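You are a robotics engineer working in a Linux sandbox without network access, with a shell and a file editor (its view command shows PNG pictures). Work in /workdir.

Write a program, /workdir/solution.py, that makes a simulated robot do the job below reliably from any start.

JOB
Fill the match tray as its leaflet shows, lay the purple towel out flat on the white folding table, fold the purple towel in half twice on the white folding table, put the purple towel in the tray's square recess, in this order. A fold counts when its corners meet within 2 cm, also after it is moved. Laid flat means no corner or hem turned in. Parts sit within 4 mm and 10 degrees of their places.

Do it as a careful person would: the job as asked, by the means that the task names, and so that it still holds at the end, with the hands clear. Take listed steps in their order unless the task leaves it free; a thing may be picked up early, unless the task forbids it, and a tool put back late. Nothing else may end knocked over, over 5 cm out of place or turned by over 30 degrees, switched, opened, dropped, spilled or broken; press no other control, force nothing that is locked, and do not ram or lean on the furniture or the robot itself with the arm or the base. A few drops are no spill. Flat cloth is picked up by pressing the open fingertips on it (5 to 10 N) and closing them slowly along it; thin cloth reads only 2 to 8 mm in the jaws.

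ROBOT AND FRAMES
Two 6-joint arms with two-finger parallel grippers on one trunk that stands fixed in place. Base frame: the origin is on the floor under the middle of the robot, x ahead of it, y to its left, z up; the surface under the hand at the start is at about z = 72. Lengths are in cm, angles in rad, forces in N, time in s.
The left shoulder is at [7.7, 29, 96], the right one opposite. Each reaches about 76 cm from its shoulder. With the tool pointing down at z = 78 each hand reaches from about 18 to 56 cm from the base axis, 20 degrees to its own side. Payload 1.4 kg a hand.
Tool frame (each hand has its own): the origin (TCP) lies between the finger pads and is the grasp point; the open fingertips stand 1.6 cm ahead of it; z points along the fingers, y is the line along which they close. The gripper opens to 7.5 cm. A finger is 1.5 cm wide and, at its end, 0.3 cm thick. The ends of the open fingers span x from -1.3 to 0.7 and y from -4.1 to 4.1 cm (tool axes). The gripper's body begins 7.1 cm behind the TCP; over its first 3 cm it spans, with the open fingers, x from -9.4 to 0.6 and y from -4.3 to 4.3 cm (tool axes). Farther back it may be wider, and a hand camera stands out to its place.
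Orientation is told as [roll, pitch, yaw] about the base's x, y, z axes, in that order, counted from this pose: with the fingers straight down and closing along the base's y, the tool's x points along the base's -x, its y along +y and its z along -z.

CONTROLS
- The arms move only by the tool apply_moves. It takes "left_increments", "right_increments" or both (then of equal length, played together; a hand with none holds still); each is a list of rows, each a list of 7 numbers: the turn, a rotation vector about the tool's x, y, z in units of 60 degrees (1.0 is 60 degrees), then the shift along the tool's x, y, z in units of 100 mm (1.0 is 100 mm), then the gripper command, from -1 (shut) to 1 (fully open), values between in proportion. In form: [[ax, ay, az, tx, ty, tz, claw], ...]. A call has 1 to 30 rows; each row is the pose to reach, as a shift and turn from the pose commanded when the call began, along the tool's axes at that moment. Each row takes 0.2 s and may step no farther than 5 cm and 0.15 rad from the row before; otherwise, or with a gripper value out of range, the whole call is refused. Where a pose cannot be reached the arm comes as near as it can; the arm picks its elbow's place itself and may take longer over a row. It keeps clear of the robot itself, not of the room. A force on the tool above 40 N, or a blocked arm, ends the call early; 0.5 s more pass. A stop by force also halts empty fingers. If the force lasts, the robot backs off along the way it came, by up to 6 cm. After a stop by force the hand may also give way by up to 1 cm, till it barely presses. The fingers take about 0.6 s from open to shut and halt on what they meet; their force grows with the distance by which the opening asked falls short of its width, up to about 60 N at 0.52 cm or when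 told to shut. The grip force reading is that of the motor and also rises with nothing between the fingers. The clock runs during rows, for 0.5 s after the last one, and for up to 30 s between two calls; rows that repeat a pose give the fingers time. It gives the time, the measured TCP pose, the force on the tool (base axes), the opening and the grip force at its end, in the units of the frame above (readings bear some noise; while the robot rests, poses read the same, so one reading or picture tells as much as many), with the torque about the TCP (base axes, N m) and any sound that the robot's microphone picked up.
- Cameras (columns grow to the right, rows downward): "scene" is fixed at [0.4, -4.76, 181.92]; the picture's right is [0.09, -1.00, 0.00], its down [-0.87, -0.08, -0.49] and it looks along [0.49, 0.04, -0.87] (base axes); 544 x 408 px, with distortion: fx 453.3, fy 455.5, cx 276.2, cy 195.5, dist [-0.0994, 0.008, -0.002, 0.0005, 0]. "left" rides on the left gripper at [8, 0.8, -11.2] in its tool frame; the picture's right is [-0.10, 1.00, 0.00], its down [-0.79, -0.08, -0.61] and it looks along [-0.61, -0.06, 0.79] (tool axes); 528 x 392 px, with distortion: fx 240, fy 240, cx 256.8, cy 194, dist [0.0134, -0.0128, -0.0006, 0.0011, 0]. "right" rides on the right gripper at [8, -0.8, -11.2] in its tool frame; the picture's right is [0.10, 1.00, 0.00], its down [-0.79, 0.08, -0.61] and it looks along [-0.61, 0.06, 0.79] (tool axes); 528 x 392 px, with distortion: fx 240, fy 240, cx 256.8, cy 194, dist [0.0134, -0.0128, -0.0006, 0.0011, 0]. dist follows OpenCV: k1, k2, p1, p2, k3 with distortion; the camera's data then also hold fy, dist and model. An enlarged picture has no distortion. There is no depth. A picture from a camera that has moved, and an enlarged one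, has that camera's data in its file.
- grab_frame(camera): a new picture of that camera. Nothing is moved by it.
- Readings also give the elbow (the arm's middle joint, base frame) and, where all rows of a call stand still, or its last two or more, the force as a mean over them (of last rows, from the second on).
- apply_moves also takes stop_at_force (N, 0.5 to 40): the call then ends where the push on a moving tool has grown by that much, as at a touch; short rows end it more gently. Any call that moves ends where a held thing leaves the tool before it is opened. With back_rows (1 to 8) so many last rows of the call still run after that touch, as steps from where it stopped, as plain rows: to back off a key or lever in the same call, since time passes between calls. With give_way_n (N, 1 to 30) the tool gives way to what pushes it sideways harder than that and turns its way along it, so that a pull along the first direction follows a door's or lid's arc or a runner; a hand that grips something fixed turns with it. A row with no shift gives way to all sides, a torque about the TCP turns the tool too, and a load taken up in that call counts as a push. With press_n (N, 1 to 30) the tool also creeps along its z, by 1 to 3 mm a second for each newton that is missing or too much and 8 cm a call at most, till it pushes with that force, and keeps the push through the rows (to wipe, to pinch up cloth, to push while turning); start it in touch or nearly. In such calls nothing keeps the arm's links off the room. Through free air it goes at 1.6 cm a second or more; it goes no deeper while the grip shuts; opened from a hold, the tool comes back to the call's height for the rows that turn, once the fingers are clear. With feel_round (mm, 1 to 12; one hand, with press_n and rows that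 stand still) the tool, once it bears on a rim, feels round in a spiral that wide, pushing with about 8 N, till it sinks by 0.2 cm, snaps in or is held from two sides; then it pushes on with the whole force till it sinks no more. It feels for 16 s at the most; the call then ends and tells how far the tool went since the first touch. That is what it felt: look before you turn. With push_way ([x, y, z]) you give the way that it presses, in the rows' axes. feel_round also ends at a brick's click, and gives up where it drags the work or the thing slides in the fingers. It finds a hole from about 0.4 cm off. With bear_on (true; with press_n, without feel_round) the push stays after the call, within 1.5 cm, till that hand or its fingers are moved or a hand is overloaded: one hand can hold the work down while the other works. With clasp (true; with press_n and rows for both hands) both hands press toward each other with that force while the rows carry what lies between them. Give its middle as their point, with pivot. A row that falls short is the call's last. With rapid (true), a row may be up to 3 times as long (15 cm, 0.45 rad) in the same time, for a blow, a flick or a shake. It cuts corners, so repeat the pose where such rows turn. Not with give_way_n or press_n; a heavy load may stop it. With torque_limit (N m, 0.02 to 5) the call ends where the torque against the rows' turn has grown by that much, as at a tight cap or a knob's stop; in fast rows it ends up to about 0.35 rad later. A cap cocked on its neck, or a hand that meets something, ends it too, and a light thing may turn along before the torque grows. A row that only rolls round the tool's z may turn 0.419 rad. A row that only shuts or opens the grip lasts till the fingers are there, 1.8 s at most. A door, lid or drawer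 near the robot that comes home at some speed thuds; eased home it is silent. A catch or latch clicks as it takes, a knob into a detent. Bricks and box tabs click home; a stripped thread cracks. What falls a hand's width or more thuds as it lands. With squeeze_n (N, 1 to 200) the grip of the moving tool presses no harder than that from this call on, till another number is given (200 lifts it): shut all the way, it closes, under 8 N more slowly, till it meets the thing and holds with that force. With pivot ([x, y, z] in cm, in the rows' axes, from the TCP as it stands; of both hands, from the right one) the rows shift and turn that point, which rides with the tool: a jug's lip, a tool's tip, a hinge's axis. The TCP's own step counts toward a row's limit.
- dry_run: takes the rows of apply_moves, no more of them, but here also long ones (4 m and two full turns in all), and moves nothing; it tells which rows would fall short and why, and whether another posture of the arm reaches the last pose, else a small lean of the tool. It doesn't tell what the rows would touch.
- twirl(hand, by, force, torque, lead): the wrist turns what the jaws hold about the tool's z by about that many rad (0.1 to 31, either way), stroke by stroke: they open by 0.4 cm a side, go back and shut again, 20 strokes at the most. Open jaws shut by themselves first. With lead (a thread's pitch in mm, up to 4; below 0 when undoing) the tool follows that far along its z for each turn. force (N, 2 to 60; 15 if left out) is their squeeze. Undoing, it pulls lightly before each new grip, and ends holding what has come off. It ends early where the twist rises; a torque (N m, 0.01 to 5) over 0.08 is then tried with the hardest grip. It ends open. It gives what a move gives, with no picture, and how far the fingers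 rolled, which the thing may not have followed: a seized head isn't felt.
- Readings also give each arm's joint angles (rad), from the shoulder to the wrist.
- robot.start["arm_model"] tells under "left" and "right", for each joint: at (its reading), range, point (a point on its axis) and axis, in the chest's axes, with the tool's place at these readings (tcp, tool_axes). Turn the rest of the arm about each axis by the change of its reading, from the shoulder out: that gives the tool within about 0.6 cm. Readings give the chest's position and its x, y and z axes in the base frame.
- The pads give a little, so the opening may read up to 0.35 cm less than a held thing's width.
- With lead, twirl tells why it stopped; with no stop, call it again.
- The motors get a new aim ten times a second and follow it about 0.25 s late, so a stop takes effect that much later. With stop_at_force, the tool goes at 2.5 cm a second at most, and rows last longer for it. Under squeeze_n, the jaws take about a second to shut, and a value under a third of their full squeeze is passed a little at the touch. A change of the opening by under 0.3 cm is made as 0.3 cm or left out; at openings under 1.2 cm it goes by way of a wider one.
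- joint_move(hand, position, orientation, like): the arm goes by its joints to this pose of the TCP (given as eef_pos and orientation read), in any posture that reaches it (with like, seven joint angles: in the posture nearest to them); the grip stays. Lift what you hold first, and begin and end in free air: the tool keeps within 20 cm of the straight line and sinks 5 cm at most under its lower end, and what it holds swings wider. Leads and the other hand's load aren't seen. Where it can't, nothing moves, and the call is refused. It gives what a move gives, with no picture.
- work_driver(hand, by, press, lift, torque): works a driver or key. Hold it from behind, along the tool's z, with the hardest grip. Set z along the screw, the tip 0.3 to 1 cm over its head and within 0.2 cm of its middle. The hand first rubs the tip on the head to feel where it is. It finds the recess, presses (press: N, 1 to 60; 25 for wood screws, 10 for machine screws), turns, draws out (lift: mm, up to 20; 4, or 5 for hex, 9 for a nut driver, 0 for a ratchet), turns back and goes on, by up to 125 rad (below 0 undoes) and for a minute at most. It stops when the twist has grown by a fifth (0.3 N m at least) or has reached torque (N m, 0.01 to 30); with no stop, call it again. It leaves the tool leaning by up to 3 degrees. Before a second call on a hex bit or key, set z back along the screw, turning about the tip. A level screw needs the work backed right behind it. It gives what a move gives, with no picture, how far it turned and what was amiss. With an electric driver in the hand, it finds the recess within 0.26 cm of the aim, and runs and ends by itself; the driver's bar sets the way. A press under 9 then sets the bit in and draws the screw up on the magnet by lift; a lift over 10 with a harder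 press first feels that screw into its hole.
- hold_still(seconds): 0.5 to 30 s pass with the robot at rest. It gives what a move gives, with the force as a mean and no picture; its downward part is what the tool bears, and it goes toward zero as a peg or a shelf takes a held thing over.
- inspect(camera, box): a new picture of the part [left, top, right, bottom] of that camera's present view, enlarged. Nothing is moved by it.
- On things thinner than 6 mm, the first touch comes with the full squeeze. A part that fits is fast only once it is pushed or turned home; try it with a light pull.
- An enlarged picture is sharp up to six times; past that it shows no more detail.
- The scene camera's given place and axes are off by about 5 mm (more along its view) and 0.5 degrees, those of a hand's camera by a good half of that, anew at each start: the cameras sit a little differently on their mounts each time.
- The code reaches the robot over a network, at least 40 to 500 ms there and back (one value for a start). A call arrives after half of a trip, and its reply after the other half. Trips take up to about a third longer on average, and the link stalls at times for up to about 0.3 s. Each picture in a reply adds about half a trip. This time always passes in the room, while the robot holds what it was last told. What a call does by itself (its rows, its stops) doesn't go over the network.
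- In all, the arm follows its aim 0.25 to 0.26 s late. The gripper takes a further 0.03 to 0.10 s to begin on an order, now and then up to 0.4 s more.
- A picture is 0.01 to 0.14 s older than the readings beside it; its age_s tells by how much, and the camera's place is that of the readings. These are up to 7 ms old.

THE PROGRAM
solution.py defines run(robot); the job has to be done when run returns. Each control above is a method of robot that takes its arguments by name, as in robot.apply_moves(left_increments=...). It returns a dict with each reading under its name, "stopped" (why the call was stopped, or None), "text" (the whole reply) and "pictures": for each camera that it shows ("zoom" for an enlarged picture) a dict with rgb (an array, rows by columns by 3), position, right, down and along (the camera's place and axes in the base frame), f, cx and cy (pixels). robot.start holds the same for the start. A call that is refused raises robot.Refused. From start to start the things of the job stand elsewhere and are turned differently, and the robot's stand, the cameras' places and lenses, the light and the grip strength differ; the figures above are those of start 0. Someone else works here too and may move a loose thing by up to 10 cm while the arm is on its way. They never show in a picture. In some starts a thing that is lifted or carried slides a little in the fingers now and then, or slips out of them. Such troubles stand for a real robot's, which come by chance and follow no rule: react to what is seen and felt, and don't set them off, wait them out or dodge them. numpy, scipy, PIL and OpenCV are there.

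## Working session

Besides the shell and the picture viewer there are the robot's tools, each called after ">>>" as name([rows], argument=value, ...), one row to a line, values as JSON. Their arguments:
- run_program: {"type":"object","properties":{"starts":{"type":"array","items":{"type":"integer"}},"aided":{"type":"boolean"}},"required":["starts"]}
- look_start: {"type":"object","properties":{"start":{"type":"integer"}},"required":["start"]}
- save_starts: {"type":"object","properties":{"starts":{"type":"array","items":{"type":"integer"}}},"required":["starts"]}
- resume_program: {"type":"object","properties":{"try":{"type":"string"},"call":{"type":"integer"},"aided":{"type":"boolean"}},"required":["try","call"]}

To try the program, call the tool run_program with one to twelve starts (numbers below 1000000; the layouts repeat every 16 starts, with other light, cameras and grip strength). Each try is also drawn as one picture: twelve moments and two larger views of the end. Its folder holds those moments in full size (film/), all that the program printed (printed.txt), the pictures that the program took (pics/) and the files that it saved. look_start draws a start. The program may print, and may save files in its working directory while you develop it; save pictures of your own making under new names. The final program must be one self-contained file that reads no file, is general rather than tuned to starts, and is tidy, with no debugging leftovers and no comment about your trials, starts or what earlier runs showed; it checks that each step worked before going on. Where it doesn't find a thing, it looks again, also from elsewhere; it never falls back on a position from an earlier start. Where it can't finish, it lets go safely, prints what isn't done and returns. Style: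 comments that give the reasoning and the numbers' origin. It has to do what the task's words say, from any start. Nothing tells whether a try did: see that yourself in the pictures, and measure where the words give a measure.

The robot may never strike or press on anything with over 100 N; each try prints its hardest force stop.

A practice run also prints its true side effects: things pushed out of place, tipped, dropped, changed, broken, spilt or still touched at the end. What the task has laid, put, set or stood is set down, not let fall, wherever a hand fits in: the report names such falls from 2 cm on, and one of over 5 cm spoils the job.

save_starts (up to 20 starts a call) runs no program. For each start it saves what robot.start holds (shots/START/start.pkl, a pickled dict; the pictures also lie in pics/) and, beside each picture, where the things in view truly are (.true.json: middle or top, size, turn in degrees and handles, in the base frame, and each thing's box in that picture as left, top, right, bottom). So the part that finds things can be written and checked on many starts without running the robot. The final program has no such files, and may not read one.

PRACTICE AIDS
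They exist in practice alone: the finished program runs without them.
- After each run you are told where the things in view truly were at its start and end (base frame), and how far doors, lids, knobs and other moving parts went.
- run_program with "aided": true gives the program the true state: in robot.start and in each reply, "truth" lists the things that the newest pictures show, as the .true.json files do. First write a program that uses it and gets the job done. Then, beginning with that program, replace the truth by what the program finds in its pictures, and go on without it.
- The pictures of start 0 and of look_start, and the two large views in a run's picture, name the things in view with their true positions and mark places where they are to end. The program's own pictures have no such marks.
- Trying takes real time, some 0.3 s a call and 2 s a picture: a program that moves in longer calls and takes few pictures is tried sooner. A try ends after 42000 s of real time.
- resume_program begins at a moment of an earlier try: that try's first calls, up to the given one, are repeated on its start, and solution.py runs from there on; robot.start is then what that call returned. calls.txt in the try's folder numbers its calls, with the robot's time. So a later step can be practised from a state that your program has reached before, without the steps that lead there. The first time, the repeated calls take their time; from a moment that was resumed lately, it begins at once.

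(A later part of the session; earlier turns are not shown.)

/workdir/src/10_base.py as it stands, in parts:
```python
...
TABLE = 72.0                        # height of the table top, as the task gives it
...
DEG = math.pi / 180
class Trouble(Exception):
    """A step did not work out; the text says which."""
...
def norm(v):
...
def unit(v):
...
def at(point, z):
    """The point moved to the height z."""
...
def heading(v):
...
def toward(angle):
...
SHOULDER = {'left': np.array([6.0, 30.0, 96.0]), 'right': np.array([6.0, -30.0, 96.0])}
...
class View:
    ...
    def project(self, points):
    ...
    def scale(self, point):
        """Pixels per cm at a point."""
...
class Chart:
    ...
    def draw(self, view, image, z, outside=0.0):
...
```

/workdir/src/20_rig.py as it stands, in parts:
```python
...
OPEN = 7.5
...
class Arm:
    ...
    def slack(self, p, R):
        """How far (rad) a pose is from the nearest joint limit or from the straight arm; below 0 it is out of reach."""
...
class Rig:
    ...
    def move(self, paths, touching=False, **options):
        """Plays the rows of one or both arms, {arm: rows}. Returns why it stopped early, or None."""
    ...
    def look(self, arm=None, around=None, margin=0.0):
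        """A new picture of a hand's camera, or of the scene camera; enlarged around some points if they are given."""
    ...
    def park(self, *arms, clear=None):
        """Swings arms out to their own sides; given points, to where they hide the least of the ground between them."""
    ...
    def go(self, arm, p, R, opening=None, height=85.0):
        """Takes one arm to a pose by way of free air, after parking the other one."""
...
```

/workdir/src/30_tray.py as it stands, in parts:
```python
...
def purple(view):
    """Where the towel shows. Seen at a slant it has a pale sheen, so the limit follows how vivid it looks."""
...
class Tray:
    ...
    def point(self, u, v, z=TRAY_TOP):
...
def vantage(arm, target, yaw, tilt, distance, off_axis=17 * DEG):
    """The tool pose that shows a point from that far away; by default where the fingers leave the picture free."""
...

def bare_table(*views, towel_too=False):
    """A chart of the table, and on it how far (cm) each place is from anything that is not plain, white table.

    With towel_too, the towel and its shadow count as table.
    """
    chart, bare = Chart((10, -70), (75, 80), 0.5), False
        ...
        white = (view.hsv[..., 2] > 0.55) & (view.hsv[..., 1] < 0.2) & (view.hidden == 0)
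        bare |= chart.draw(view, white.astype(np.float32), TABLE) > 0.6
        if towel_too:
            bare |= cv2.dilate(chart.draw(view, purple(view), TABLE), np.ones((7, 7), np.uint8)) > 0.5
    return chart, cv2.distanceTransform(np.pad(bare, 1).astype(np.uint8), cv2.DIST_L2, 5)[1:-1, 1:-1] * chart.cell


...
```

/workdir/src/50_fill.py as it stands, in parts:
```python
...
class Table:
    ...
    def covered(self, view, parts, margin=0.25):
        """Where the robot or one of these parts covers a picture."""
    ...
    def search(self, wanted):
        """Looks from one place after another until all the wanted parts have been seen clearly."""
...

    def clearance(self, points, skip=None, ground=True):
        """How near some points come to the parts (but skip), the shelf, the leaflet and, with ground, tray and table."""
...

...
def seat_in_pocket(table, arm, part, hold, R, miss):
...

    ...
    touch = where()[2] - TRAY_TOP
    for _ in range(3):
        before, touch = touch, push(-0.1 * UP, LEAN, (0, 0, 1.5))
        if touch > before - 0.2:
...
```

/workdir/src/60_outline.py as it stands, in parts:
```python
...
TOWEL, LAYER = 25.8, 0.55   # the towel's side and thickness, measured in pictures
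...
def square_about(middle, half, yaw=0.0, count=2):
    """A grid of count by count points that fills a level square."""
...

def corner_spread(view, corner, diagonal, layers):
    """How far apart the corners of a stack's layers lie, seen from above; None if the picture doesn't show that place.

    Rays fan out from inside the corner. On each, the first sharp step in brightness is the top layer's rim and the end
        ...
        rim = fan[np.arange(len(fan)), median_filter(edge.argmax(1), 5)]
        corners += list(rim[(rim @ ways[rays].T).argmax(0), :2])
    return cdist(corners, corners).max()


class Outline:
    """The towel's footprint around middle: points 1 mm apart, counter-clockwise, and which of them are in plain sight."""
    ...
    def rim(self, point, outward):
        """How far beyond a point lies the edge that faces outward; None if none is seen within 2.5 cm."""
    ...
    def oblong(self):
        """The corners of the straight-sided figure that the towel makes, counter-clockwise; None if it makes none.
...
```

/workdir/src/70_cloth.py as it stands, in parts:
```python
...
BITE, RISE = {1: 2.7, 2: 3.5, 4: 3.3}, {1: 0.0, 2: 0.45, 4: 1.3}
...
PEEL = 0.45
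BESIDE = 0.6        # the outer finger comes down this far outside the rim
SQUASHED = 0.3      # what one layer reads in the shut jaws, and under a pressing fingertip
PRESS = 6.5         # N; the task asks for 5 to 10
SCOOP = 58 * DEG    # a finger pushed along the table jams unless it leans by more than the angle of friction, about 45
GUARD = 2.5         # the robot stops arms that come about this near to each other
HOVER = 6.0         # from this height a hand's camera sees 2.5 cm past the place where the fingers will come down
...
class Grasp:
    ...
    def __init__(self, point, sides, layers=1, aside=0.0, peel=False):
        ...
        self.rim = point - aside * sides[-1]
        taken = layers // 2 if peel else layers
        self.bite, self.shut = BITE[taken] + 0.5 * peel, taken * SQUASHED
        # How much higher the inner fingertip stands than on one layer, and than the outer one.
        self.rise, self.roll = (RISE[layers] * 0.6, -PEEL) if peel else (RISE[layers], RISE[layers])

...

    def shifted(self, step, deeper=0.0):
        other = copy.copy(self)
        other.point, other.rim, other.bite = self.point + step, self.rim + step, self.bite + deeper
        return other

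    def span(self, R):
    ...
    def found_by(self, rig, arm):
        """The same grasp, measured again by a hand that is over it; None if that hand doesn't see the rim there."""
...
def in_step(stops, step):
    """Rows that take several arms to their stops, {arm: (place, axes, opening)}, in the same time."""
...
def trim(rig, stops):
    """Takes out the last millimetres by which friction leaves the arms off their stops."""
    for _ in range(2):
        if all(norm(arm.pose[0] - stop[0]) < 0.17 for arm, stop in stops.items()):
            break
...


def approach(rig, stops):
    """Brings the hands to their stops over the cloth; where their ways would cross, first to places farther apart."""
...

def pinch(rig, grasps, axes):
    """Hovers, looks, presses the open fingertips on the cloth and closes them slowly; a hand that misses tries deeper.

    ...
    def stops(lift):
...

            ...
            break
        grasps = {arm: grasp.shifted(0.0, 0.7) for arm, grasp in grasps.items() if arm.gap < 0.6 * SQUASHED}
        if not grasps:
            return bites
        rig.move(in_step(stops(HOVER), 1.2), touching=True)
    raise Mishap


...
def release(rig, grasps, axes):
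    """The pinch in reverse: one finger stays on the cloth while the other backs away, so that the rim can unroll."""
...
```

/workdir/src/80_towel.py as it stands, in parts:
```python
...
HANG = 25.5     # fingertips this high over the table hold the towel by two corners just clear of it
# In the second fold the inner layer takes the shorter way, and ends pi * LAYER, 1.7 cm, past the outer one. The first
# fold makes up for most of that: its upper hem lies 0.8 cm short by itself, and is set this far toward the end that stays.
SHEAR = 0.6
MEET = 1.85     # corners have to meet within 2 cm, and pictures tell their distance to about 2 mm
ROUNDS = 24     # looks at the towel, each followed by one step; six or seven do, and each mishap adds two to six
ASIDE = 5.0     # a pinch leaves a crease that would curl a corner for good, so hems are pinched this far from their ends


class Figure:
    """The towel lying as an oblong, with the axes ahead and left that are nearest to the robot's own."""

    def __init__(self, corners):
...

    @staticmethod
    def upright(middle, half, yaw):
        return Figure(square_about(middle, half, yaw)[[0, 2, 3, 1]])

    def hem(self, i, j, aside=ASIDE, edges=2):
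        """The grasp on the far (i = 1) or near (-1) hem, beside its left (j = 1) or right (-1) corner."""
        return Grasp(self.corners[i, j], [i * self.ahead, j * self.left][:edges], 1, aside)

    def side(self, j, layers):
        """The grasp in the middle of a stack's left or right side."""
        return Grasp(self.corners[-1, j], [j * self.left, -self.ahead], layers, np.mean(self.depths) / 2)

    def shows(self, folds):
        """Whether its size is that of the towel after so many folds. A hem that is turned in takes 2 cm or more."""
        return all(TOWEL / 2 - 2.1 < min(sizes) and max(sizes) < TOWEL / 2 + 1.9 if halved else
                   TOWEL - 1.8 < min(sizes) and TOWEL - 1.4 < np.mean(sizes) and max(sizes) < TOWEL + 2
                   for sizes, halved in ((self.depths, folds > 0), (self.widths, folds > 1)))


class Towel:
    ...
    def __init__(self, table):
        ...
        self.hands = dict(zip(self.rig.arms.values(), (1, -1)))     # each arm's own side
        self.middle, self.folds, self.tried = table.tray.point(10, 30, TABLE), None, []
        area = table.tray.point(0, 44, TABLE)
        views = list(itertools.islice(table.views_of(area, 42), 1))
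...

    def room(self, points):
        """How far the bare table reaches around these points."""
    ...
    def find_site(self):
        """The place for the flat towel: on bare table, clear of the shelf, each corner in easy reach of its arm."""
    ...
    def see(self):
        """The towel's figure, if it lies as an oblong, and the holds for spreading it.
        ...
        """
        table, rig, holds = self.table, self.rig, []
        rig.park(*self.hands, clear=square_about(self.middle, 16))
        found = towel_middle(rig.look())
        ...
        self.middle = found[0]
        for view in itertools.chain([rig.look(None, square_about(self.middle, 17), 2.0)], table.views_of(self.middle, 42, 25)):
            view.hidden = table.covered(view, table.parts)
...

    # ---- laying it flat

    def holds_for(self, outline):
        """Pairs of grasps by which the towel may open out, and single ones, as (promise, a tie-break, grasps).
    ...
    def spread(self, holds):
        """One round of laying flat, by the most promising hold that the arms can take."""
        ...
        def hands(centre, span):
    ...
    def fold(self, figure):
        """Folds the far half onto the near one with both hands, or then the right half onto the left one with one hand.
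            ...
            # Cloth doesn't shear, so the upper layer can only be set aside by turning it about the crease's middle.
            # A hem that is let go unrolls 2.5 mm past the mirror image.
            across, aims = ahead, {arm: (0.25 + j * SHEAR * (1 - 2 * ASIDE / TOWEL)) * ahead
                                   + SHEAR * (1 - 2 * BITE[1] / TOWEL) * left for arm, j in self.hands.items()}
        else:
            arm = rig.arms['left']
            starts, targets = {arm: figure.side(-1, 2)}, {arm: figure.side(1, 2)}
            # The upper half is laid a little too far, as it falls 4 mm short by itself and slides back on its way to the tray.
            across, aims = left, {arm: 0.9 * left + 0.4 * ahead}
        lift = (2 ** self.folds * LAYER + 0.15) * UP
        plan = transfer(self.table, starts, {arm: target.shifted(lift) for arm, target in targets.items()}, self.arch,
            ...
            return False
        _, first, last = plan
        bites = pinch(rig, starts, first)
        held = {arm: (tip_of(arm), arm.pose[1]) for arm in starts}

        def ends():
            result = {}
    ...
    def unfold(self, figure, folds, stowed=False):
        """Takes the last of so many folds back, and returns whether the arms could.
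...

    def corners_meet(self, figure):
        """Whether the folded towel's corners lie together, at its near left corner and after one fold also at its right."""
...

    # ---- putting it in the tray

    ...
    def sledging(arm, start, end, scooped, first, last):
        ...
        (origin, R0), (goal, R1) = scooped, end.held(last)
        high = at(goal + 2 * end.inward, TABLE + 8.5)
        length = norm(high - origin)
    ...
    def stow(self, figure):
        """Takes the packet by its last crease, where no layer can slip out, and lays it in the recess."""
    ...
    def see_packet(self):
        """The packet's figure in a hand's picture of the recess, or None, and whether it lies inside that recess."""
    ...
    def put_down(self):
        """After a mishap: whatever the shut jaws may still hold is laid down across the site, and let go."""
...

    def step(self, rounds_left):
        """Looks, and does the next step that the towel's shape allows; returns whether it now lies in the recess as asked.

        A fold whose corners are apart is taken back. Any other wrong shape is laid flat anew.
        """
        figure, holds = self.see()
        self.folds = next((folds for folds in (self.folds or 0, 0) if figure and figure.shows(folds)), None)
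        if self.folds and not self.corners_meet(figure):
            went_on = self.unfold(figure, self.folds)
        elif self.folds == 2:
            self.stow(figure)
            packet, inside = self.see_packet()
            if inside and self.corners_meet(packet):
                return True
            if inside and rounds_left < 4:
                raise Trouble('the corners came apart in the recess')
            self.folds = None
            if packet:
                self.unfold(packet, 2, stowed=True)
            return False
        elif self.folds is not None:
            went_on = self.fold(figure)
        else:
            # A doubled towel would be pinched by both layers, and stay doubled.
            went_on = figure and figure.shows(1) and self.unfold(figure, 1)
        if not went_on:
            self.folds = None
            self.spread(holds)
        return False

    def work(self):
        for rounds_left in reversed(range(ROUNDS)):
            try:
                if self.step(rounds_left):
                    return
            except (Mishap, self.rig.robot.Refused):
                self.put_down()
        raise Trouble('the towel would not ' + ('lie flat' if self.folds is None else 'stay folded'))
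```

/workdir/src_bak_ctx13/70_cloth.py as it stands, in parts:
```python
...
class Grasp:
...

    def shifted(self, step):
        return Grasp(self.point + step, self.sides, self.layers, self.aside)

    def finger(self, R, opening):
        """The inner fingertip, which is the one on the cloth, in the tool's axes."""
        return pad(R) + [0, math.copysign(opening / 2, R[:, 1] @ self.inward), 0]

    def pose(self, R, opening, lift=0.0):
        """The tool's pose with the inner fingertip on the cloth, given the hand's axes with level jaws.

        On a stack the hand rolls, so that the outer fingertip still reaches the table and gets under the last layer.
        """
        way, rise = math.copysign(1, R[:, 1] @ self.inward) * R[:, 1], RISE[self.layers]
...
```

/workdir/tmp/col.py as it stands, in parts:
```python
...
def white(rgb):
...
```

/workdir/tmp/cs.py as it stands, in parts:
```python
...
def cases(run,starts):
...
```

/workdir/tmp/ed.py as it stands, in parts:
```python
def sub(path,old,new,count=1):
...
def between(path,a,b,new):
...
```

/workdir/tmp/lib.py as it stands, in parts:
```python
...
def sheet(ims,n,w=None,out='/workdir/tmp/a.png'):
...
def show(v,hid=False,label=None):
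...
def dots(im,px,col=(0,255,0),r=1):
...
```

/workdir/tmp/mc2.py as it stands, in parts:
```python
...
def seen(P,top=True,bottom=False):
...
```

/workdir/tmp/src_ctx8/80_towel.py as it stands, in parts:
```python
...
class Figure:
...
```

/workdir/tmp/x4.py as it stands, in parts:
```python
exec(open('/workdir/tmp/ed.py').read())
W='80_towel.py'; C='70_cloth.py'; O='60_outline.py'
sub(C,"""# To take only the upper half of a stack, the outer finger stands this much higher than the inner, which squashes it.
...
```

```bash
cd /workdir && cat > tmp/gp.py <<'E'
import sys,re,glob,numpy as np,collections
G=collections.defaultdict(list)
for d in sorted(glob.glob('/workdir/runs/0%s_start*/dev.txt'%sys.argv[1])):
    L=open(d).read().split('\n');g=None;op=0;first=None
    for i,l in enumerate(L):
        if 'TRUE open' in l: op=float(l.split('open')[1].split()[0])
        if '] pinch [' in l: g=[float(x) for x in re.findall(r"'gap', ([\d.]+)",l)]
        m=re.search(r'\] (spread|fold|unfold) (\w+)',l)
        if m and g:
            nxt=next((float(k.split('open')[1].split()[0]) for k in L[i:] if 'TRUE open' in k),-1)
            G[m[1]+str(len(g))].append((max(g),min(g),op,nxt,m[2][:1]));g=None
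for k,v in G.items():
    print(k,' '.join('%.2f/%.2f:%.2f>%.2f%s'%(a,b,c,d,'!' if e=='R' else '') for a,b,c,d,e in sorted(v) if k!='spread2' or a>0.5))
print(np.histogram([x for v in G['spread2'] for x in v[:2]],np.arange(0.1,1.3,.05))[0])
E
python3 tmp/gp.py '4[34]'; cat tmp/cs2.py; cat tmp/lib.py | head -60
```

```text
spread1 0.28/0.28:0.36>0.58 0.36/0.36:0.36>0.53 0.36/0.36:0.53>0.39 0.37/0.37:0.41>0.63 0.37/0.37:0.43>0.62 0.38/0.38:0.32>0.30 0.38/0.38:0.41>0.62 0.39/0.39:0.30>0.33 0.39/0.39:0.36>0.53 0.39/0.39:0.41>0.62 0.39/0.39:0.41>0.62 0.40/0.40:0.31>0.32 0.41/0.41:0.39>0.67 0.42/0.42:0.31>0.31 0.42/0.42:0.36>0.52 0.42/0.42:0.36>0.56 0.42/0.42:0.36>0.58 0.44/0.44:0.36>0.54 0.45/0.45:0.41>0.60 0.46/0.46:0.38>0.33 0.46/0.46:0.38>0.42 0.47/0.47:0.28>0.40 0.47/0.47:0.35>0.77 0.47/0.47:0.36>0.58 0.48/0.48:0.27>0.32 0.48/0.48:0.36>0.52 0.48/0.48:0.41>0.66 0.49/0.49:0.33>-1.00 0.49/0.49:0.36>0.57 0.49/0.49:0.36>0.58 0.51/0.51:0.36>0.52 0.51/0.51:0.36>0.52 0.53/0.53:0.36>0.58 0.55/0.55:0.32>0.38 0.60/0.60:0.28>0.28 0.61/0.61:0.27>0.50 0.64/0.64:0.27>0.27 0.66/0.66:0.27>0.31 0.67/0.67:0.32>0.39 0.70/0.70:0.27>-1.00 0.70/0.70:0.28>0.28 0.70/0.70:0.39>0.38 0.81/0.81:0.27>-1.00
spread2 0.51/0.32:0.47>0.52 0.51/0.36:0.80>0.98 0.51/0.40:0.75>0.78 0.52/0.25:0.32>0.32! 0.52/0.35:0.75>0.32! 0.52/0.38:0.62>0.98 0.53/0.44:0.74>0.85 0.53/0.45:0.58>0.85 0.54/0.44:0.52>0.76 0.60/0.54:0.69>0.80 0.64/0.45:0.52>0.49 0.65/0.43:0.52>0.51 0.68/0.46:0.51>0.50 0.69/0.66:0.50>0.51 0.70/0.58:0.50>0.47 0.73/0.39:0.56>0.78 0.73/0.41:0.50>0.48 0.76/0.43:0.63>0.57 0.77/0.38:0.42>-1.00 0.78/0.42:0.50>0.51 0.78/0.54:0.48>0.46 0.81/0.35:0.46>0.53 0.81/0.39:0.51>0.51 0.84/0.46:0.48>0.48 0.96/0.44:0.63>0.99
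fold2 0.36/0.34:1.00>0.51 0.41/0.39:0.99>0.52 0.42/0.33:1.00>0.51 0.42/0.36:0.98>0.50 0.42/0.42:1.00>0.52 0.43/0.34:0.99>0.51 0.44/0.33:1.00>0.53 0.44/0.40:0.99>0.52 0.44/0.41:0.99>0.52 0.44/0.41:0.99>0.52 0.44/0.41:1.00>0.51 0.44/0.44:0.99>0.51 0.45/0.40:1.00>0.51 0.46/0.33:0.99>0.51 0.46/0.43:1.00>0.52 0.46/0.45:1.00>0.52 0.46/0.46:1.00>0.52 0.47/0.40:1.00>0.51 0.47/0.43:1.00>0.51 0.48/0.41:1.00>0.51 0.48/0.42:1.00>0.52 0.48/0.45:1.00>0.51 0.50/0.42:1.00>0.51 0.51/0.42:1.00>0.51 0.51/0.45:1.00>0.52 0.57/0.46:1.00>0.51
fold1 0.55/0.55:0.52>0.28 0.67/0.67:0.52>0.27 0.68/0.68:0.51>0.28 0.69/0.69:0.51>0.27 0.70/0.70:0.52>0.27 0.73/0.73:0.51>0.27 0.76/0.76:0.51>0.27 0.77/0.77:0.51>0.27 0.77/0.77:0.52>0.27 0.78/0.78:0.51>0.27 0.80/0.80:0.51>0.27 0.85/0.85:0.52>0.27 0.86/0.86:0.52>0.27 0.87/0.87:0.51>0.27 0.89/0.89:0.51>0.27
unfold2 0.34/0.34:0.51>1.00 0.35/0.32:0.52>1.00 0.37/0.28:0.51>1.00 0.39/0.37:0.51>1.00 0.41/0.32:0.52>0.99 0.42/0.36:0.52>1.00 0.46/0.40:0.51>0.99
unfold1 0.65/0.65:0.27>0.51 0.66/0.66:0.27>0.51 0.84/0.84:0.27>0.34
[ 0  1  3  2 13 24 57 23 11  2  2  4  2  4  3  0  0  1  0  0  0  0  0]
exec(open('/workdir/tmp/cs.py').read().split("if __name__")[0])
C=list(cases(43,(128,129,131,132,133,135,136,137,138,139,140)))
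for top,mid in (('(layers-0.1)','layers/2'),('(layers+0.5)','layers/2'),('(layers+0.5)','(layers/2-0.4)'),('(layers+0.9)','(layers/2-0.4)'),('(layers+0.9)','(layers/2)'),('(layers+0.5)','(layers/2-0.8)'),('(layers+1.3)','(layers/2)')):
    exec(src[a:b].replace('def corner_spread','def cs').replace('(layers - 0.1, layers / 2)','(%s,%s)'%(top,mid)))
    R={2:[],4:[]}
    for s,v,k,oo,aim,d,meas in C:
        r=cs(v,aim,d,k)
        if r is not None: R[k].append((r-cdist(oo[:,:2],oo[:,:2]).max()))
    print(top,mid,*['| %d: n %d mean %.2f sd %.2f min %.2f max %.2f'%(k,len(x),np.mean(x),np.std(x),min(x),max(x)) for k,x in R.items()])
    print('    ',np.array(R[4]))
import glob,pickle,json,time,sys
for f in sorted(glob.glob('/workdir/src/[1-8]0_*.py')): exec(compile(open(f).read(),f,'exec'))
np.set_printoptions(precision=2,suppress=True,linewidth=190)
def truth(s): return {t['name']:t for t in json.load(open(f'/workdir/shots/{s}/pics/000_scene.true.json'))['things']}
class Fake:
    def __init__(s,start): s.start=start
def rig_of(s): return Rig(Fake(pickle.load(open(f'/workdir/shots/{s}/start.pkl','rb'))))
def u8(v): return np.clip(v.rgb[:,:,::-1]*220,0,255).astype('u1').copy()
def sheet(ims,n,w=None,out='/workdir/tmp/a.png'):
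    w=w or min(544,1632//n);h=w*3//4
    ims=[cv2.resize(i,(w,h),interpolation=cv2.INTER_AREA) for i in ims]
    while len(ims)%n: ims.append(ims[0]*0)
    cv2.imwrite(out,np.vstack([np.hstack(ims[i:i+n]) for i in range(0,len(ims),n)]))
NAMES={'white ball':'white match ball','red ball':'red match ball','yellow ball':'yellow match ball','blue chalk':'blue match chalk','green chalk':'green match chalk','timer':'sand shot timer','pick':'capped tip pick','shaper':'round tip shaper'}
def rundir(r,s): return '/workdir/runs/%03d_start%d'%(r,s)
def load(r,s,n):
    d=pickle.load(open(rundir(r,s)+'/v/%03d.pkl'%n,'rb'));v=View.__new__(View);v.__dict__=d
    v.rgb=cv2.imdecode(d['png'],1).astype('f4')/d['white'];v.hidden=cv2.imdecode(d['hid'],0)
    v.smooth=cv2.GaussianBlur(v.rgb,(0,0),.7);v.hsv=cv2.cvtColor(v.smooth,cv2.COLOR_RGB2HSV);v.n=n
    return v
def views(r,s): return (load(r,s,n) for n in range(len(glob.glob(rundir(r,s)+'/v/*.pkl'))))
def show(v,hid=False,label=None):
    im=u8(v)
    if hid: cv2.drawContours(im,cv2.findContours(v.hidden,cv2.RETR_LIST,cv2.CHAIN_APPROX_SIMPLE)[0],-1,(255,255,0),1)
    cv2.putText(im,label or f'{v.n} {v.tag}',(4,22),0,.8,(0,255,255),2);return im
def dots(im,px,col=(0,255,0),r=1):
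    for p in np.reshape(px,(-1,2)):
        if np.isfinite(p).all() and abs(p).max()<5000: cv2.circle(im,(int(round(p[0])),int(round(p[1]))),r,col,-1)
    return im
```

```bash
cd /workdir && cat tmp/cs.py
```

```text
exec(open('/workdir/tmp/lib.py').read())
import re,inspect
src=open('/workdir/src/60_outline.py').read()
a=src.index('def corner_spread');b=src.index('class Outline')
exec(src[a:b].replace('def corner_spread','def cs').replace('return cdist(corners, corners).max()','return np.array(corners)'))
def cases(run,starts):
    for s in starts:
        L=open(rundir(run,s)+'/dev.txt').read().split('\n')
        for l in L:
            m=re.search(r'p(\d+)\]    corner_spread (\d) ([\d.]+) true',l)
            if not m: continue
            v=load(run,s,int(m[1])-1);k=int(m[2]);t=v.truth['purple towel'];o=np.array(t['own_corners'])
            z=72.4 if o[:,2].min()>72.6 and k==4 else 72.
            aim=v.on_plane(np.array(v.rgb.shape[1::-1])/2,z)
            oo=o[np.argsort(np.linalg.norm((o-aim)[:,:2],axis=1))[:k]];oo=oo[np.argsort(-oo[:,2])]
            d=unit((oo.mean(0)-t['centre'])*[1,1,0])
            if k==2:
                e=unit((o.mean(0)-t['centre'])*[1,1,0]);d=unit(e+unit((oo.mean(0)-o.mean(0))*[1,1,0]))
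            yield s,v,k,oo,aim,d,float(m[3])
if __name__=='__main__':
  ims=[]
  for s,v,k,oo,aim,d,meas in cases(43,(128,129,131,132,133,135,136,137,138,139,140)):
    c=cs(v,aim,d,k)
    if c is None: continue
    ang=math.acos(unit(v.c-aim)[2])/DEG;ways=[toward(heading(d)+t*DEG)[:2] for t in(-27,0,27)]
    vis=np.r_[oo[:1,:2],[oo[(oo[:,:2]@w).argmax(),:2] for w in ways]]
    off=(c-vis)
    print(s,v.n,v.cam[:5].ljust(5),k,'ang %2.0f'%ang,'meas %.2f/%.2f vis %.2f true %.2f'%(meas,cdist(c,c).max(),cdist(vis,vis).max(),cdist(oo[:,:2],oo[:,:2]).max()),'top z %.1f'%(oo[0,2]-aim[2]),'top-outer err',off[0]-off[1:].mean(0),'view',((v.c-aim)/(v.c-aim)[2])[:2])
    if k==4:
        im=show(v,label=f'{s}/{v.n} {cdist(c,c).max():.2f} {cdist(oo[:,:2],oo[:,:2]).max():.2f}');dots(im,v.project(oo),(0,255,0),3)
        dots(im,v.project(np.c_[c[:1],[aim[2]+(k-.1)*LAYER]]),(0,0,255),3);dots(im,v.project(np.c_[c[1:],[aim[2]+k/2*LAYER]*3]),(255,0,0),3);ims.append(im)
  sheet(ims,5)
```

```bash
cd /workdir && cp -r src src_bak_ctx18 && cat > tmp/cs3.py <<'E'
exec(open('/workdir/tmp/cs.py').read().split("if __name__")[0])
C=[(43,)+c for c in cases(43,(128,129,131,132,133,135,136,137,138,139,140))]+[(44,)+c for c in cases(44,(4,5,12,20,21,28,36,37,44,52,53,60))]
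ims=[]
for r,s,v,k,oo,aim,d,meas in C:
    c=cs(v,aim,d,k)
    if c is None: continue
    right=d[1]<0;ahead=toward(heading(d)+(135 if right else -135)*DEG)[:2];left=np.array([-ahead[1],ahead[0]]);A=np.array([ahead,left])
    if k==2 and right: print(s,v.cam[:5],'R true',A@(oo[0,:2]-oo[1,:2]),'inset %.2f'%((c[0]-c[1:])@left).max(),'spread %.2f'%cdist(c,c).max())
    if k==4:
        im=show(v,label=f'{s}/{v.n} {cdist(c,c).max():.2f} {cdist(oo[:,:2],oo[:,:2]).max():.2f}');dots(im,v.project(oo),(0,255,0),4)
        dots(im,v.project(np.c_[c[:1],[aim[2]+(k+.5)*LAYER]]),(0,0,255),4);dots(im,v.project(np.c_[c[1:],[aim[2]+(k/2-.4)*LAYER]*3]),(255,0,0),4)
        p=v.project(oo.mean(0)).astype(int);h=int(3.2*v.scale(oo.mean(0)));im=cv2.copyMakeBorder(im,400,400,400,400,0);lab=im[400:430,400:720].copy();im=cv2.resize(im[400+p[1]-h:400+p[1]+h,400+p[0]-h*4//3:400+p[0]+h*4//3],(320,240));im[:30]=lab;ims.append(im)
sheet(ims,5,320)
E
python3 tmp/cs3.py
```

```text
128 scene R true [-0.79  1.62] inset 1.51 spread 2.04
129 scene R true [-0.52  0.68] inset 0.57 spread 1.01
131 scene R true [-0.31  0.44] inset 0.52 spread 0.77
132 scene R true [-0.53  0.94] inset 0.93 spread 1.29
133 scene R true [1.3 1. ] inset 1.09 spread 1.86
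135 scene R true [-0.49  0.85] inset 0.79 spread 1.30
136 right R true [-0.4  1.1] inset 1.44 spread 1.44
137 left R true [-0.31  0.95] inset 1.15 spread 1.23
138 left R true [-0.12  1.  ] inset 1.05 spread 1.06
139 scene R true [-0.67  0.85] inset 0.70 spread 1.26
139 scene R true [0.16 0.51] inset 0.57 spread 0.65
140 right R true [-0.32  0.39] inset 0.67 spread 0.68
```

View /workdir/tmp/a.png

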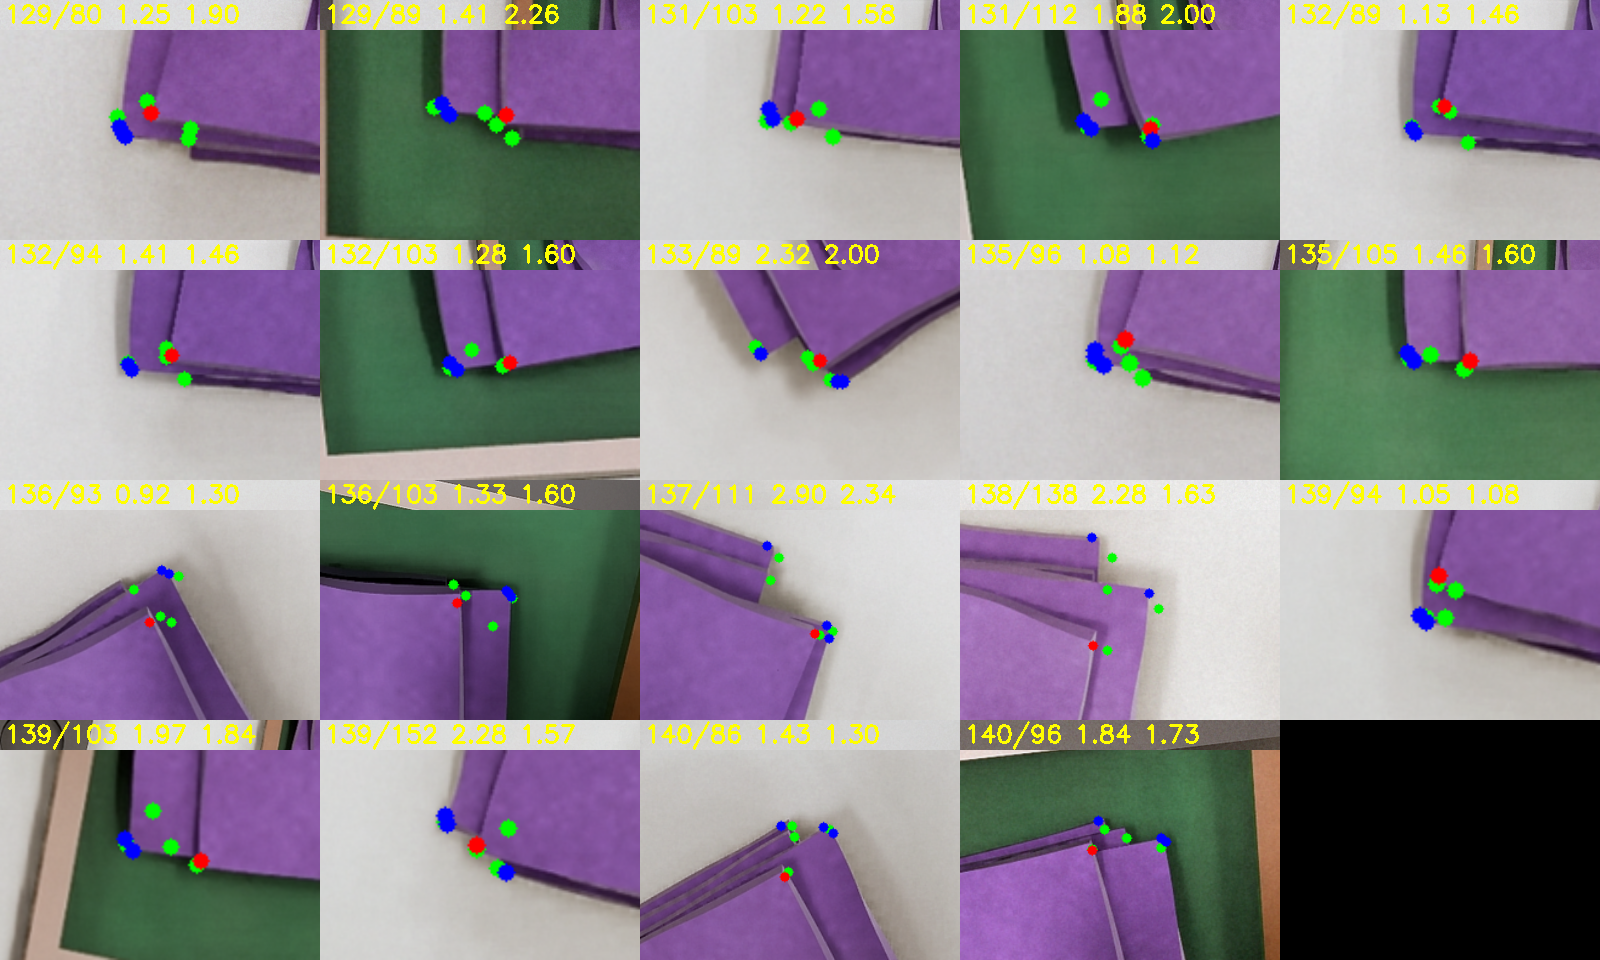

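```bash
cd /workdir && cat > tmp/p18a.py <<'E'
exec(open('/workdir/tmp/ed.py').read())
W='80_towel.py'; C='70_cloth.py'; O='60_outline.py'
# ---- overhead looks
between(F,"    @staticmethod\n    def lookout(","    def clearance(",'''    @staticmethod
    def lookout(arm, target, distance, plumb=False):
        """The pose from which a hand's camera shows a place, or None: upright, or with plumb, looking straight down."""
        choices = ([(turn, tilt) for tilt in (-17, -9, 0, 8) for turn in (0, 30, -30, 60, -60, 90, -90)] if plumb else
                   itertools.product((0, 30, -30), (0, 8, 15, 25, 35, -10)))
        poses = (vantage(arm, target, heading(target - SHOULDER[arm.side]) + turn * DEG, tilt * DEG, distance)
                 for turn, tilt in choices)
        return next(((p, R) for p, R in poses if arm.slack(p, R) > 0.1 and p[0] > 22 and p[2] > 84
                     and (p + R @ arm.eye)[2] > 94), None)

    def views_of(self, target, distance=34, margin=None, plumb=False):
        """Yields a picture of a place from each hand that can get one, the nearer arm first."""
        for arm in sorted(self.rig.arms.values(), key=lambda arm: norm(target - SHOULDER[arm.side])):
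            pose = self.lookout(arm, target, distance, plumb)
            if pose:
                self.rig.go(arm, *pose, OPEN)
                yield self.rig.look(arm, margin and [target], margin)

''')
# ---- corners as points
sub(O,'''def corner_spread(view, corner, diagonal, layers):
    """How far apart the corners of a stack's layers lie, seen from above; None if the picture doesn't show that place.
''','''def stack_corners(view, corner, diagonal, layers):
    """The corners of a stack's layers that show from above, the top one first; None if the picture doesn't show them.
''')
sub(O,'''        corners += list(rim[(rim @ ways[rays].T).argmax(0), :2])
    return cdist(corners, corners).max()
''','''        corners += [at(rim[i], 0.0) for i in (rim @ ways[rays].T).argmax(0)]
    # The top layer's rim is rounded, and its brightness begins to change 2 mm inside it.
    return np.array([corners[0] + 0.2 * diagonal] + corners[1:])
''')
# ---- layer count in the jaws
sub(C,'''SQUASHED = 0.3      # what one layer reads in the shut jaws, and under a pressing fingertip
''','''SQUASHED = 0.3      # what one layer reads in the shut jaws, and under a pressing fingertip
READS = {1: (0.18, 0.59), 2: (0.5, 1.1)}    # the range of that for one layer and for two, as a rim may curl up in the jaws
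''')
sub(C,'''        taken = layers // 2 if peel else layers
        self.bite, self.shut = BITE[taken] + 0.5 * peel, taken * SQUASHED
''','''        self.taken = layers // 2 if peel else layers
        self.bite, self.shut = BITE[self.taken] + 0.5 * peel, self.taken * SQUASHED
''')
sub(C,'''    def shifted(self, step, deeper=0.0):
        other = copy.copy(self)
        other.point, other.rim, other.bite = self.point + step, self.rim + step, self.bite + deeper
        return other
''','''    def shifted(self, step):
        other = copy.copy(self)
        other.point, other.rim = self.point + step, self.rim + step
        return other

    def mended(self, gap):
        """The grasp to try next, deeper and with the outer finger higher or lower; None if the jaws hold what they should."""
        (least, most), other = READS[self.taken], copy.copy(self)
        other.bite += 0.6
        other.roll += -PEEL if gap > most else PEEL / 2 if self.roll < 0 else 0.0
        return None if least < gap < most else other
''')
sub(C,"closes them slowly; a hand that misses tries deeper.","closes them slowly; a hand that misses tries again.")
sub(C,'''    for _ in range(2):
        grasps = {arm: grasp.found_by(rig, arm)''','''    for _ in range(3):
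        grasps = {arm: grasp.found_by(rig, arm)''')
sub(C,'''        grasps = {arm: grasp.shifted(0.0, 0.7) for arm, grasp in grasps.items() if arm.gap < 0.6 * SQUASHED}
        if not grasps:
            return bites
        rig.move(in_step(stops(HOVER), 1.2), touching=True)
    raise Mishap
''','''        again = {arm: other for arm, grasp in grasps.items() if (other := grasp.mended(arm.gap))}
        if not again:
            return bites
        release(rig, {arm: grasps[arm] for arm in again}, axes)
        grasps = again
    raise Mishap
''')
sub(C,'''def pinch(rig, grasps, axes):''','''def sighted(rig, arm, grasp, R):
    """A grasp as measured by the hand that will be there, from 3 cm nearer to its corner, which then is in plain view."""
    approach(rig, {arm: (*grasp.shifted(3 * grasp.sides[-1]).pose(R, grasp.wide, HOVER), grasp.wide)})
    return grasp.found_by(rig, arm) or grasp


def pinch(rig, grasps, axes):''')
# ---- towel
between(W,"# In the second fold the inner","ASIDE = 5.0",'''# In the second fold the inner layer takes the shorter way, and ends pi * LAYER, 1.7 cm, past the outer one. The first
# fold makes up for most of that: its upper hem lies 0.8 cm short by itself, and is set this far toward the end that stays.
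SHEAR = 0.75
GATHER = 0.0
DRAG = 2.0
# What the second fold and the way to the tray still add, ahead and to the left, to the step from the lower corner to
# the upper one at the first fold's left (1) and right (-1) end; measured by following the corners.
DRIFT = {1: (0.1, 0.7), -1: (0.75, -2.2)}
MEET = 1.9      # corners have to meet within 2 cm, and pictures tell their distance to 1 or 2 mm
ROUNDS = 22     # looks at the towel, each followed by one step; six or seven do, and each mishap adds two to six
''')
between(W,"        area = table.tray.point(0, 44, TABLE)","    def room(",'''        self.chart, self.bare, self.site = None, 1.0, None
        self.survey()

    def survey(self):
        """Looks where the table is bare, and chooses the site for the flat towel. Under the towel, what was known stays."""
        tray, views = self.table.tray, []
        for u, v in (4, 44), (-12, 38):
            views += itertools.islice(self.table.views_of(tray.point(u, v, TABLE), 42), 1)
        self.rig.park(*self.hands, clear=square_about(tray.point(0, 44, TABLE), 16))
        self.chart, self.bare = bare_table(self.rig.look(), *views, under_towel=self.bare > 0)
        self.site = self.find_site()

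''')
sub(T,'''def bare_table(*views, towel_too=False):''','''def bare_table(*views, under_towel=False):''')
sub(T,'''    With towel_too, the towel and its shadow count as table.
''','''    under_towel tells where the towel and its shadow count as table.
''')
sub(T,'''        bare |= chart.draw(view, white.astype(np.float32), TABLE) > 0.6
        if towel_too:
            bare |= cv2.dilate(chart.draw(view, purple(view), TABLE), np.ones((7, 7), np.uint8)) > 0.5
''','''        towel = cv2.dilate(chart.draw(view, purple(view), TABLE), np.ones((7, 7), np.uint8)) > 0.5
        bare |= (chart.draw(view, white.astype(np.float32), TABLE) > 0.6) | towel & under_towel
''')
between(W,"        for view in itertools.chain([rig.look(None, square_about(self.middle, 17), 2.0)]","    # ---- laying it flat",'''        # A hand's picture ends just below its camera, so the towel's near half may need one of its own.
        nearer = (table.views_of(self.middle - [shift, 0, 0], 42, 25) for shift in (0, 9))
        for view in itertools.chain([rig.look(None, square_about(self.middle, 17), 2.0)], *nearer):
            view.hidden = table.covered(view, table.parts)
            views.append(view)
            outlines = [Outline(some, self.middle, 28, 2 ** (self.folds or 0)) for some in ([view], views)]
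            holds += self.holds_for(outlines[0])
            for outline in outlines:
                corners = outline.oblong()
                if corners is not None and outline.seen.mean() > 0.93:
                    return Figure(corners), holds
            heap = self.folds is None and outline.area < 580 and max(holds, default=[0])[0] > 0.5
            if outline.seen.all() and heap or outline.seen.mean() > 0.97 and len(views) > 2:
                break
        return None, holds

''')
sub(W,"        table, rig, holds = self.table, self.rig, []\n","        table, rig, views, holds = self.table, self.rig, [], []\n")
sub(W,'''            # A hem that is let go unrolls 2.5 mm past the mirror image.
            across, aims = ahead, {arm: (0.25 + j * SHEAR * (1 - 2 * ASIDE / TOWEL)) * ahead
                                   + SHEAR * (1 - 2 * BITE[1] / TOWEL) * left for arm, j in self.hands.items()}
''','''            # A hem that is let go unrolls 1 mm past the mirror image.
            across, aims = ahead, {arm: (0.1 + j * SHEAR * (1 - 2 * ASIDE / TOWEL)) * ahead
                                   + (SHEAR * (1 - 2 * BITE[1] / TOWEL) - j * GATHER / 2) * left for arm, j in self.hands.items()}
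''')
sub(W,'''            # The upper half is laid a little too far, as it falls 4 mm short by itself and slides back on its way to the tray.
            across, aims = left, {arm: 0.9 * left + 0.4 * ahead}
''','''            # By itself the top corner falls 12 mm short, where 2 or 3 would be right; and the stow draws it 6 mm nearer.
            across, aims = left, {arm: 0.95 * left + 0.5 * ahead}
''')
sub(W,'''        _, first, last = plan
        bites = pinch(rig, starts, first)
''','''        _, first, last = plan
        if self.folds:
            targets, starts = ({arm: sighted(rig, arm, grasps[arm], axes[arm])} for grasps, axes in ((targets, last), (starts, first)))
        bites = pinch(rig, starts, first)
''')
between(W,"    def corners_meet(","    # ---- putting it in the tray",'''    def corner_gap(self, figure):
        """How far apart the folded towel's corners lie, or after one fold will come to lie, if that is more."""
        gaps = []
        for j in (1, -1)[:3 - self.folds]:
            corner, diagonal = figure.corners[-1, j], unit(j * figure.left - figure.ahead)
            sights = (stack_corners(view, corner, diagonal, 2 ** self.folds) for view in self.table.views_of(corner, 27, 6.5, True))
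            corners = next((corners for corners in sights if corners is not None), None)
            if corners is None:
                return math.inf
            gaps.append(cdist(corners, corners).max())
            print(f'{2 ** self.folds} corners of the towel lie within {gaps[-1]:.1f} cm.')
            if self.folds == 1:
                gaps.append(norm(max(corners[0] - corners, key=norm) + np.dot(DRIFT[j], (figure.ahead, figure.left))) + 0.1)
        return max(gaps)

''')
sub(W,"high = at(goal + 2 * end.inward, TABLE + 8.5)","high = at(goal + DRAG * end.inward, TABLE + 8.5)")
between(W,"    def step(self, rounds_left):",None,'''    def step(self, rounds_left):
        """Looks, and does the next step that the towel's shape allows; returns whether it now lies in the recess as asked.

        A fold whose corners are apart is taken back while there are rounds enough to do it again. Any other wrong shape
        is laid flat anew.
        """
        figure, holds = self.see()
        self.folds = next((folds for folds in (self.folds or 0, 0) if figure and figure.shows(folds)), None)
        if self.folds and self.corner_gap(figure) > MEET and rounds_left > 4:
            went_on = self.unfold(figure, self.folds)
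        elif self.folds == 2:
            self.stow(figure)
            packet, inside = self.see_packet()
            gap = self.corner_gap(packet) if inside else math.inf
            if gap < MEET + 0.1:
                return True
            if inside and rounds_left < 5:
                self.folds = 1
                raise Trouble(f'the corners lie {gap:.1f} cm apart in the recess')
            self.folds = None
            if packet:
                self.unfold(packet, 2, stowed=True)
            return False
        elif self.folds is not None:
            went_on = self.fold(figure)
        else:
            # A doubled towel is best opened by turning its upper half back.
            went_on = figure and figure.shows(1) and self.unfold(figure, 1)
        if not went_on:
            self.folds, self.spreads = None, self.spreads + 1
            # Something may have been moved onto the site.
            if self.spreads % 5 == 0:
                self.survey()
            self.spread(holds)
        return False

    def work(self):
        for rounds_left in reversed(range(ROUNDS)):
            try:
                if self.step(rounds_left):
                    return
            except (Mishap, self.rig.robot.Refused):
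                self.put_down()
        raise Trouble('the towel would not ' + ('lie flat' if self.folds is None else 'stay folded'))
''')
sub(W,"        self.middle, self.folds, self.tried = table.tray.point(10, 30, TABLE), None, []\n","        self.middle, self.folds, self.tried, self.spreads = table.tray.point(10, 30, TABLE), None, [], 0\n")
E
python3 tmp/p18a.py && python3 tmp/names.py; cat tmp/mock2.py; cat tmp/mock.py | head -70; grep -n "towel_too" src/[1-9]0*
```

```text
undefined set()
unused set()
exec(open('/workdir/tmp/mock.py').read().split("if __name__")[0])
for s in eval(sys.argv[1]):
    t0=time.time();tw=setup(s);rig=tw.rig;S=tw.site;tray=tw.table.tray;out=[]
    c=S.corners;mid={j:(c[1,j]+c[-1,j])/2 for j in(1,-1)};H=Figure(np.array([c[-1,-1],mid[-1],mid[1],c[-1,1]]))
    Q=Figure(np.array([c[-1,1],mid[1],S.middle,(c[-1,-1]+c[-1,1])/2]));P=Figure.upright(tray.point(RECESS_U,0,TRAY_FLOOR),6.6,tray.yaw)
    for M.stage,a in ('u1',(H,1)),('u2',(Q,2)),('u3',(P,2,True)):
        try: rig.park(*tw.hands);out.append(tw.unfold(*a))
        except (Trouble,Mishap) as e: out.append(repr(e))
    print(s,S.middle[:2],out,'%.0fs'%(time.time()-t0),*M.info,[np.round(M.worst.get(k,[]),1).tolist() for k in('u1','u2','u3')],flush=True)
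# kinematic dry run of the cloth stages on every layout: mock.py "[starts]" [noise]
exec(open('/workdir/tmp/lib.py').read())
class M: stage='';worst={}
def gap2(poses): return spacing(poses)
def gap2_old(poses):
    clouds=[]
    for arm,(p,R) in poses.items():
        j=arm.skeleton(arm.joints(p,R)[0])[0];clouds.append(np.r_[np.linspace(j[1],j[2],6),j[3:4],p+gripper_points(arm,3.0)@R.T])
    r=np.where(np.arange(len(clouds[0]))<7,5.0,0.0);return (cdist(*clouds)-r-r[:,None]).min()
def play(self,tracks,touching,options):
    n=len(next(iter(tracks.values())))
    for i in range(n):
        poses={a:a.pose[:2] for a in self.arms.values()};w=M.worst.setdefault(M.stage,[9,9,9])
        for arm,t in tracks.items():
            q,st=solve(arm.side,*t[i][:2]);p,R=arm.pose_at(q);w[0]=min(w[0],(q-LIMITS[:,0]).min(),(LIMITS[:,1]-q).min())
            w[1]=min(w[1],M.table.clearance(p+gripper_points(arm,3.0)@R.T,None,False));poses[arm]=p,R
        if norm(np.subtract(*[x[0] for x in poses.values()]))<45: w[2]=min(w[2],gap2(poses))
    for arm,t in tracks.items():
        arm.command,arm.opening=t[-1][:2],t[-1][2];arm.read=solve(arm.side,*arm.command)[0];arm.gap=max(.9,arm.opening)
Rig.play=play;Rig.renew=lambda s,a:None;Rig.look=lambda s,*a,**k:s.scene;Arm.pushing=lambda s,p,R,f:(p,R)
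def bare_table(*v,**k):
    chart=Chart((10,-70),(75,80),.5);P=np.dstack([chart.xy,chart.xy[...,0]*0+72]).reshape(-1,3);u,w,_=M.table.tray.local(P).T
    k=M.T['black ball rest'];L=(P-k['centre'])@rot([0,0,k['yaw']*DEG])
    bare=(u>-20)&(u<27)&(w>11)&(w<75)&~((abs(L[:,0])<3.5)&(abs(L[:,1])<12))&(P[:,0]>19)
    return chart,cv2.distanceTransform(np.pad(bare.reshape(chart.xy.shape[:2]),1).astype('u1'),cv2.DIST_L2,5)[1:-1,1:-1]*.5
Grasp.found_by=lambda s,*a:s
Table.update_tray=lambda *a:None
def att(R): return round(hand_yaw(R)/DEG),round(math.asin(-R[2,0])/DEG)
_p=pinch;_r=release;_ps=Towel.plan_stow
def ps(s,a,f):
    r=_ps(s,a,f);M.info.append('STOW tilt %d u %.1f'%(att(r[2])[1],s.table.tray.local(r[1].rim)[0]-RECESS_U));return r
Towel.plan_stow=ps
def pinch(rig,g,ax): M.info.append(M.stage+' '+str([att(R) for R in ax.values()]).replace(' ',''));return _p(rig,g,ax)
def release(rig,g,ax): M.info.append('>'+str([att(R) for R in ax.values()]).replace(' ',''));return _r(rig,g,ax)
def setup(s):
    rig=rig_of(s);M.T=T=truth(s);t=T['wooden match tray'];tray=Tray(*t['centre'][:2],(t['yaw']+90)*DEG)
    M.table=table=Table(rig,tray);M.worst={};M.info=[]
    for a in rig.arms.values(): a.band*=0
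    for p in table.parts: p.centre,p.axes,p.seated=p.seat(tray),tray.axes,True
    M.stage='site';return Towel(table)
def obl(table,corner):
    out=[round(math.degrees(math.acos(unit(table.rig.scene.c-corner)[2])))]
    for arm in sorted(table.rig.arms.values(),key=lambda arm:norm(corner-SHOULDER[arm.side])):
        pose=table.lookout(arm,corner,27)
        out.append(pose and round(math.degrees(math.acos(unit(pose[0]+pose[1]@arm.eye-corner)[2]))))
    return out
if __name__=='__main__':
  rs=np.random.RandomState(1);noise=float(sys.argv[2]) if len(sys.argv)>2 else 0
  for s in eval(sys.argv[1]):
    t0=time.time();tw=setup(s);rig=tw.rig;S=tw.site;tray=tw.table.tray;out=[]
    if noise: S=Figure.upright(S.middle+np.r_[rs.randn(2)*noise,0],TOWEL/2,heading(S.ahead)+rs.randn()*3*DEG*noise)
    try:
        for i in 1,-1:
            M.stage='spread%d'%i;tw.middle=S.middle;tw.spread([(1,0,[S.hem(i,1),S.hem(i,-1)])]);rig.park(*tw.hands)
        M.stage='fold1';tw.folds=0;out.append(tw.fold(S))
        c=S.corners;mid={j:(c[1,j]+c[-1,j])/2 for j in(1,-1)};H=Figure(np.array([c[-1,-1],mid[-1],mid[1],c[-1,1]]))
        out.append([obl(tw.table,k) for k in (c[-1,1],c[-1,-1],tray.point(RECESS_U-6.5,6.5,TRAY_FLOOR))])
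        rig.park(*tw.hands);M.stage='fold2';tw.folds=1;out.append(tw.fold(H))
        Q=Figure(np.array([c[-1,1],mid[1],S.middle,(c[-1,-1]+c[-1,1])/2]));rig.park(*tw.hands);M.stage='stow';tw.stow(Q)
    except (Trouble,Mishap) as e: out.append(repr(e))
    print(s,'tray',tray.centre[:2],round(tray.yaw/DEG),'site',S.middle[:2],round(heading(S.ahead)/DEG),out,'%.0fs'%(time.time()-t0),M.info[-1:], np.round(M.worst.get('stow',[]),2))
```

```bash
cd /workdir && sed -i 's/pose=table.lookout(arm,corner,27)/pose=table.lookout(arm,corner,27,True)/' tmp/mock.py && (timeout 500 python3 tmp/mock.py "[0,1,3,4,5,6,7]" > tmp/o1 2>&1 & timeout 500 python3 tmp/mock.py "range(8,16)" > tmp/o2 2>&1; wait; cat tmp/o1 tmp/o2 | cut -c1-230)
```

```text
0 tray [ 39.5 -29.9] 0 site [41. 15.] -8 ['Mishap()'] 2s ['>[(-98,18),(82,31)]'] []
1 tray [ 39.5 -34.9] 0 site [40.  9.] 0 ['Mishap()'] 4s ['>[(-90,18),(90,31)]'] []
3 tray [ 34.5 -19.9] 0 site [41. 25.] -8 ['Mishap()'] 3s ['>[(-98,10),(62,41)]'] []
4 tray [ 39.5 -29.9] 0 site [41. 15.] -8 ['Mishap()'] 2s ['>[(-98,18),(82,31)]'] []
5 tray [ 34.5 -34.9] 0 site [40. 10.] 0 ['Mishap()'] 2s ['>[(-90,18),(90,31)]'] []
6 tray [ 39.5 -29.9] 0 site [41. 15.] -8 ['Mishap()'] 2s ['>[(-98,18),(82,31)]'] []
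7 tray [ 34.5 -34.9] 0 site [40. 10.] 0 ['Mishap()'] 3s ['>[(-90,18),(90,31)]'] []
8 tray [ 34.5 -34.9] 0 site [40. 10.] 0 ['Mishap()'] 2s ['>[(-90,18),(90,31)]'] []
9 tray [ 39.5 -29.9] 0 site [43. 17.] -16 ['Mishap()'] 2s ['>[(-106,18),(74,31)]'] []
10 tray [ 39.5 -29.9] 0 site [41. 14.] -8 ['Mishap()'] 3s ['>[(-98,18),(82,31)]'] []
11 tray [ 34.5 -19.9] 0 site [41. 24.] -8 ['Mishap()'] 2s ['>[(-98,10),(72,41)]'] []
12 tray [ 34.5 -39.9] 0 site [40.  6.] 0 ['Mishap()'] 2s ['>[(-90,25),(90,25)]'] []
13 tray [ 39.5 -29.9] 0 site [41. 15.] -8 ['Mishap()'] 3s ['>[(-98,18),(82,31)]'] []
14 tray [ 39.5 -29.9] 0 site [41. 15.] -8 ['Mishap()'] 2s ['>[(-98,18),(82,31)]'] []
15 tray [ 39.5 -34.9] 0 site [40.  8.] 0 ['Mishap()'] 3s ['>[(-90,18),(90,31)]'] []
```

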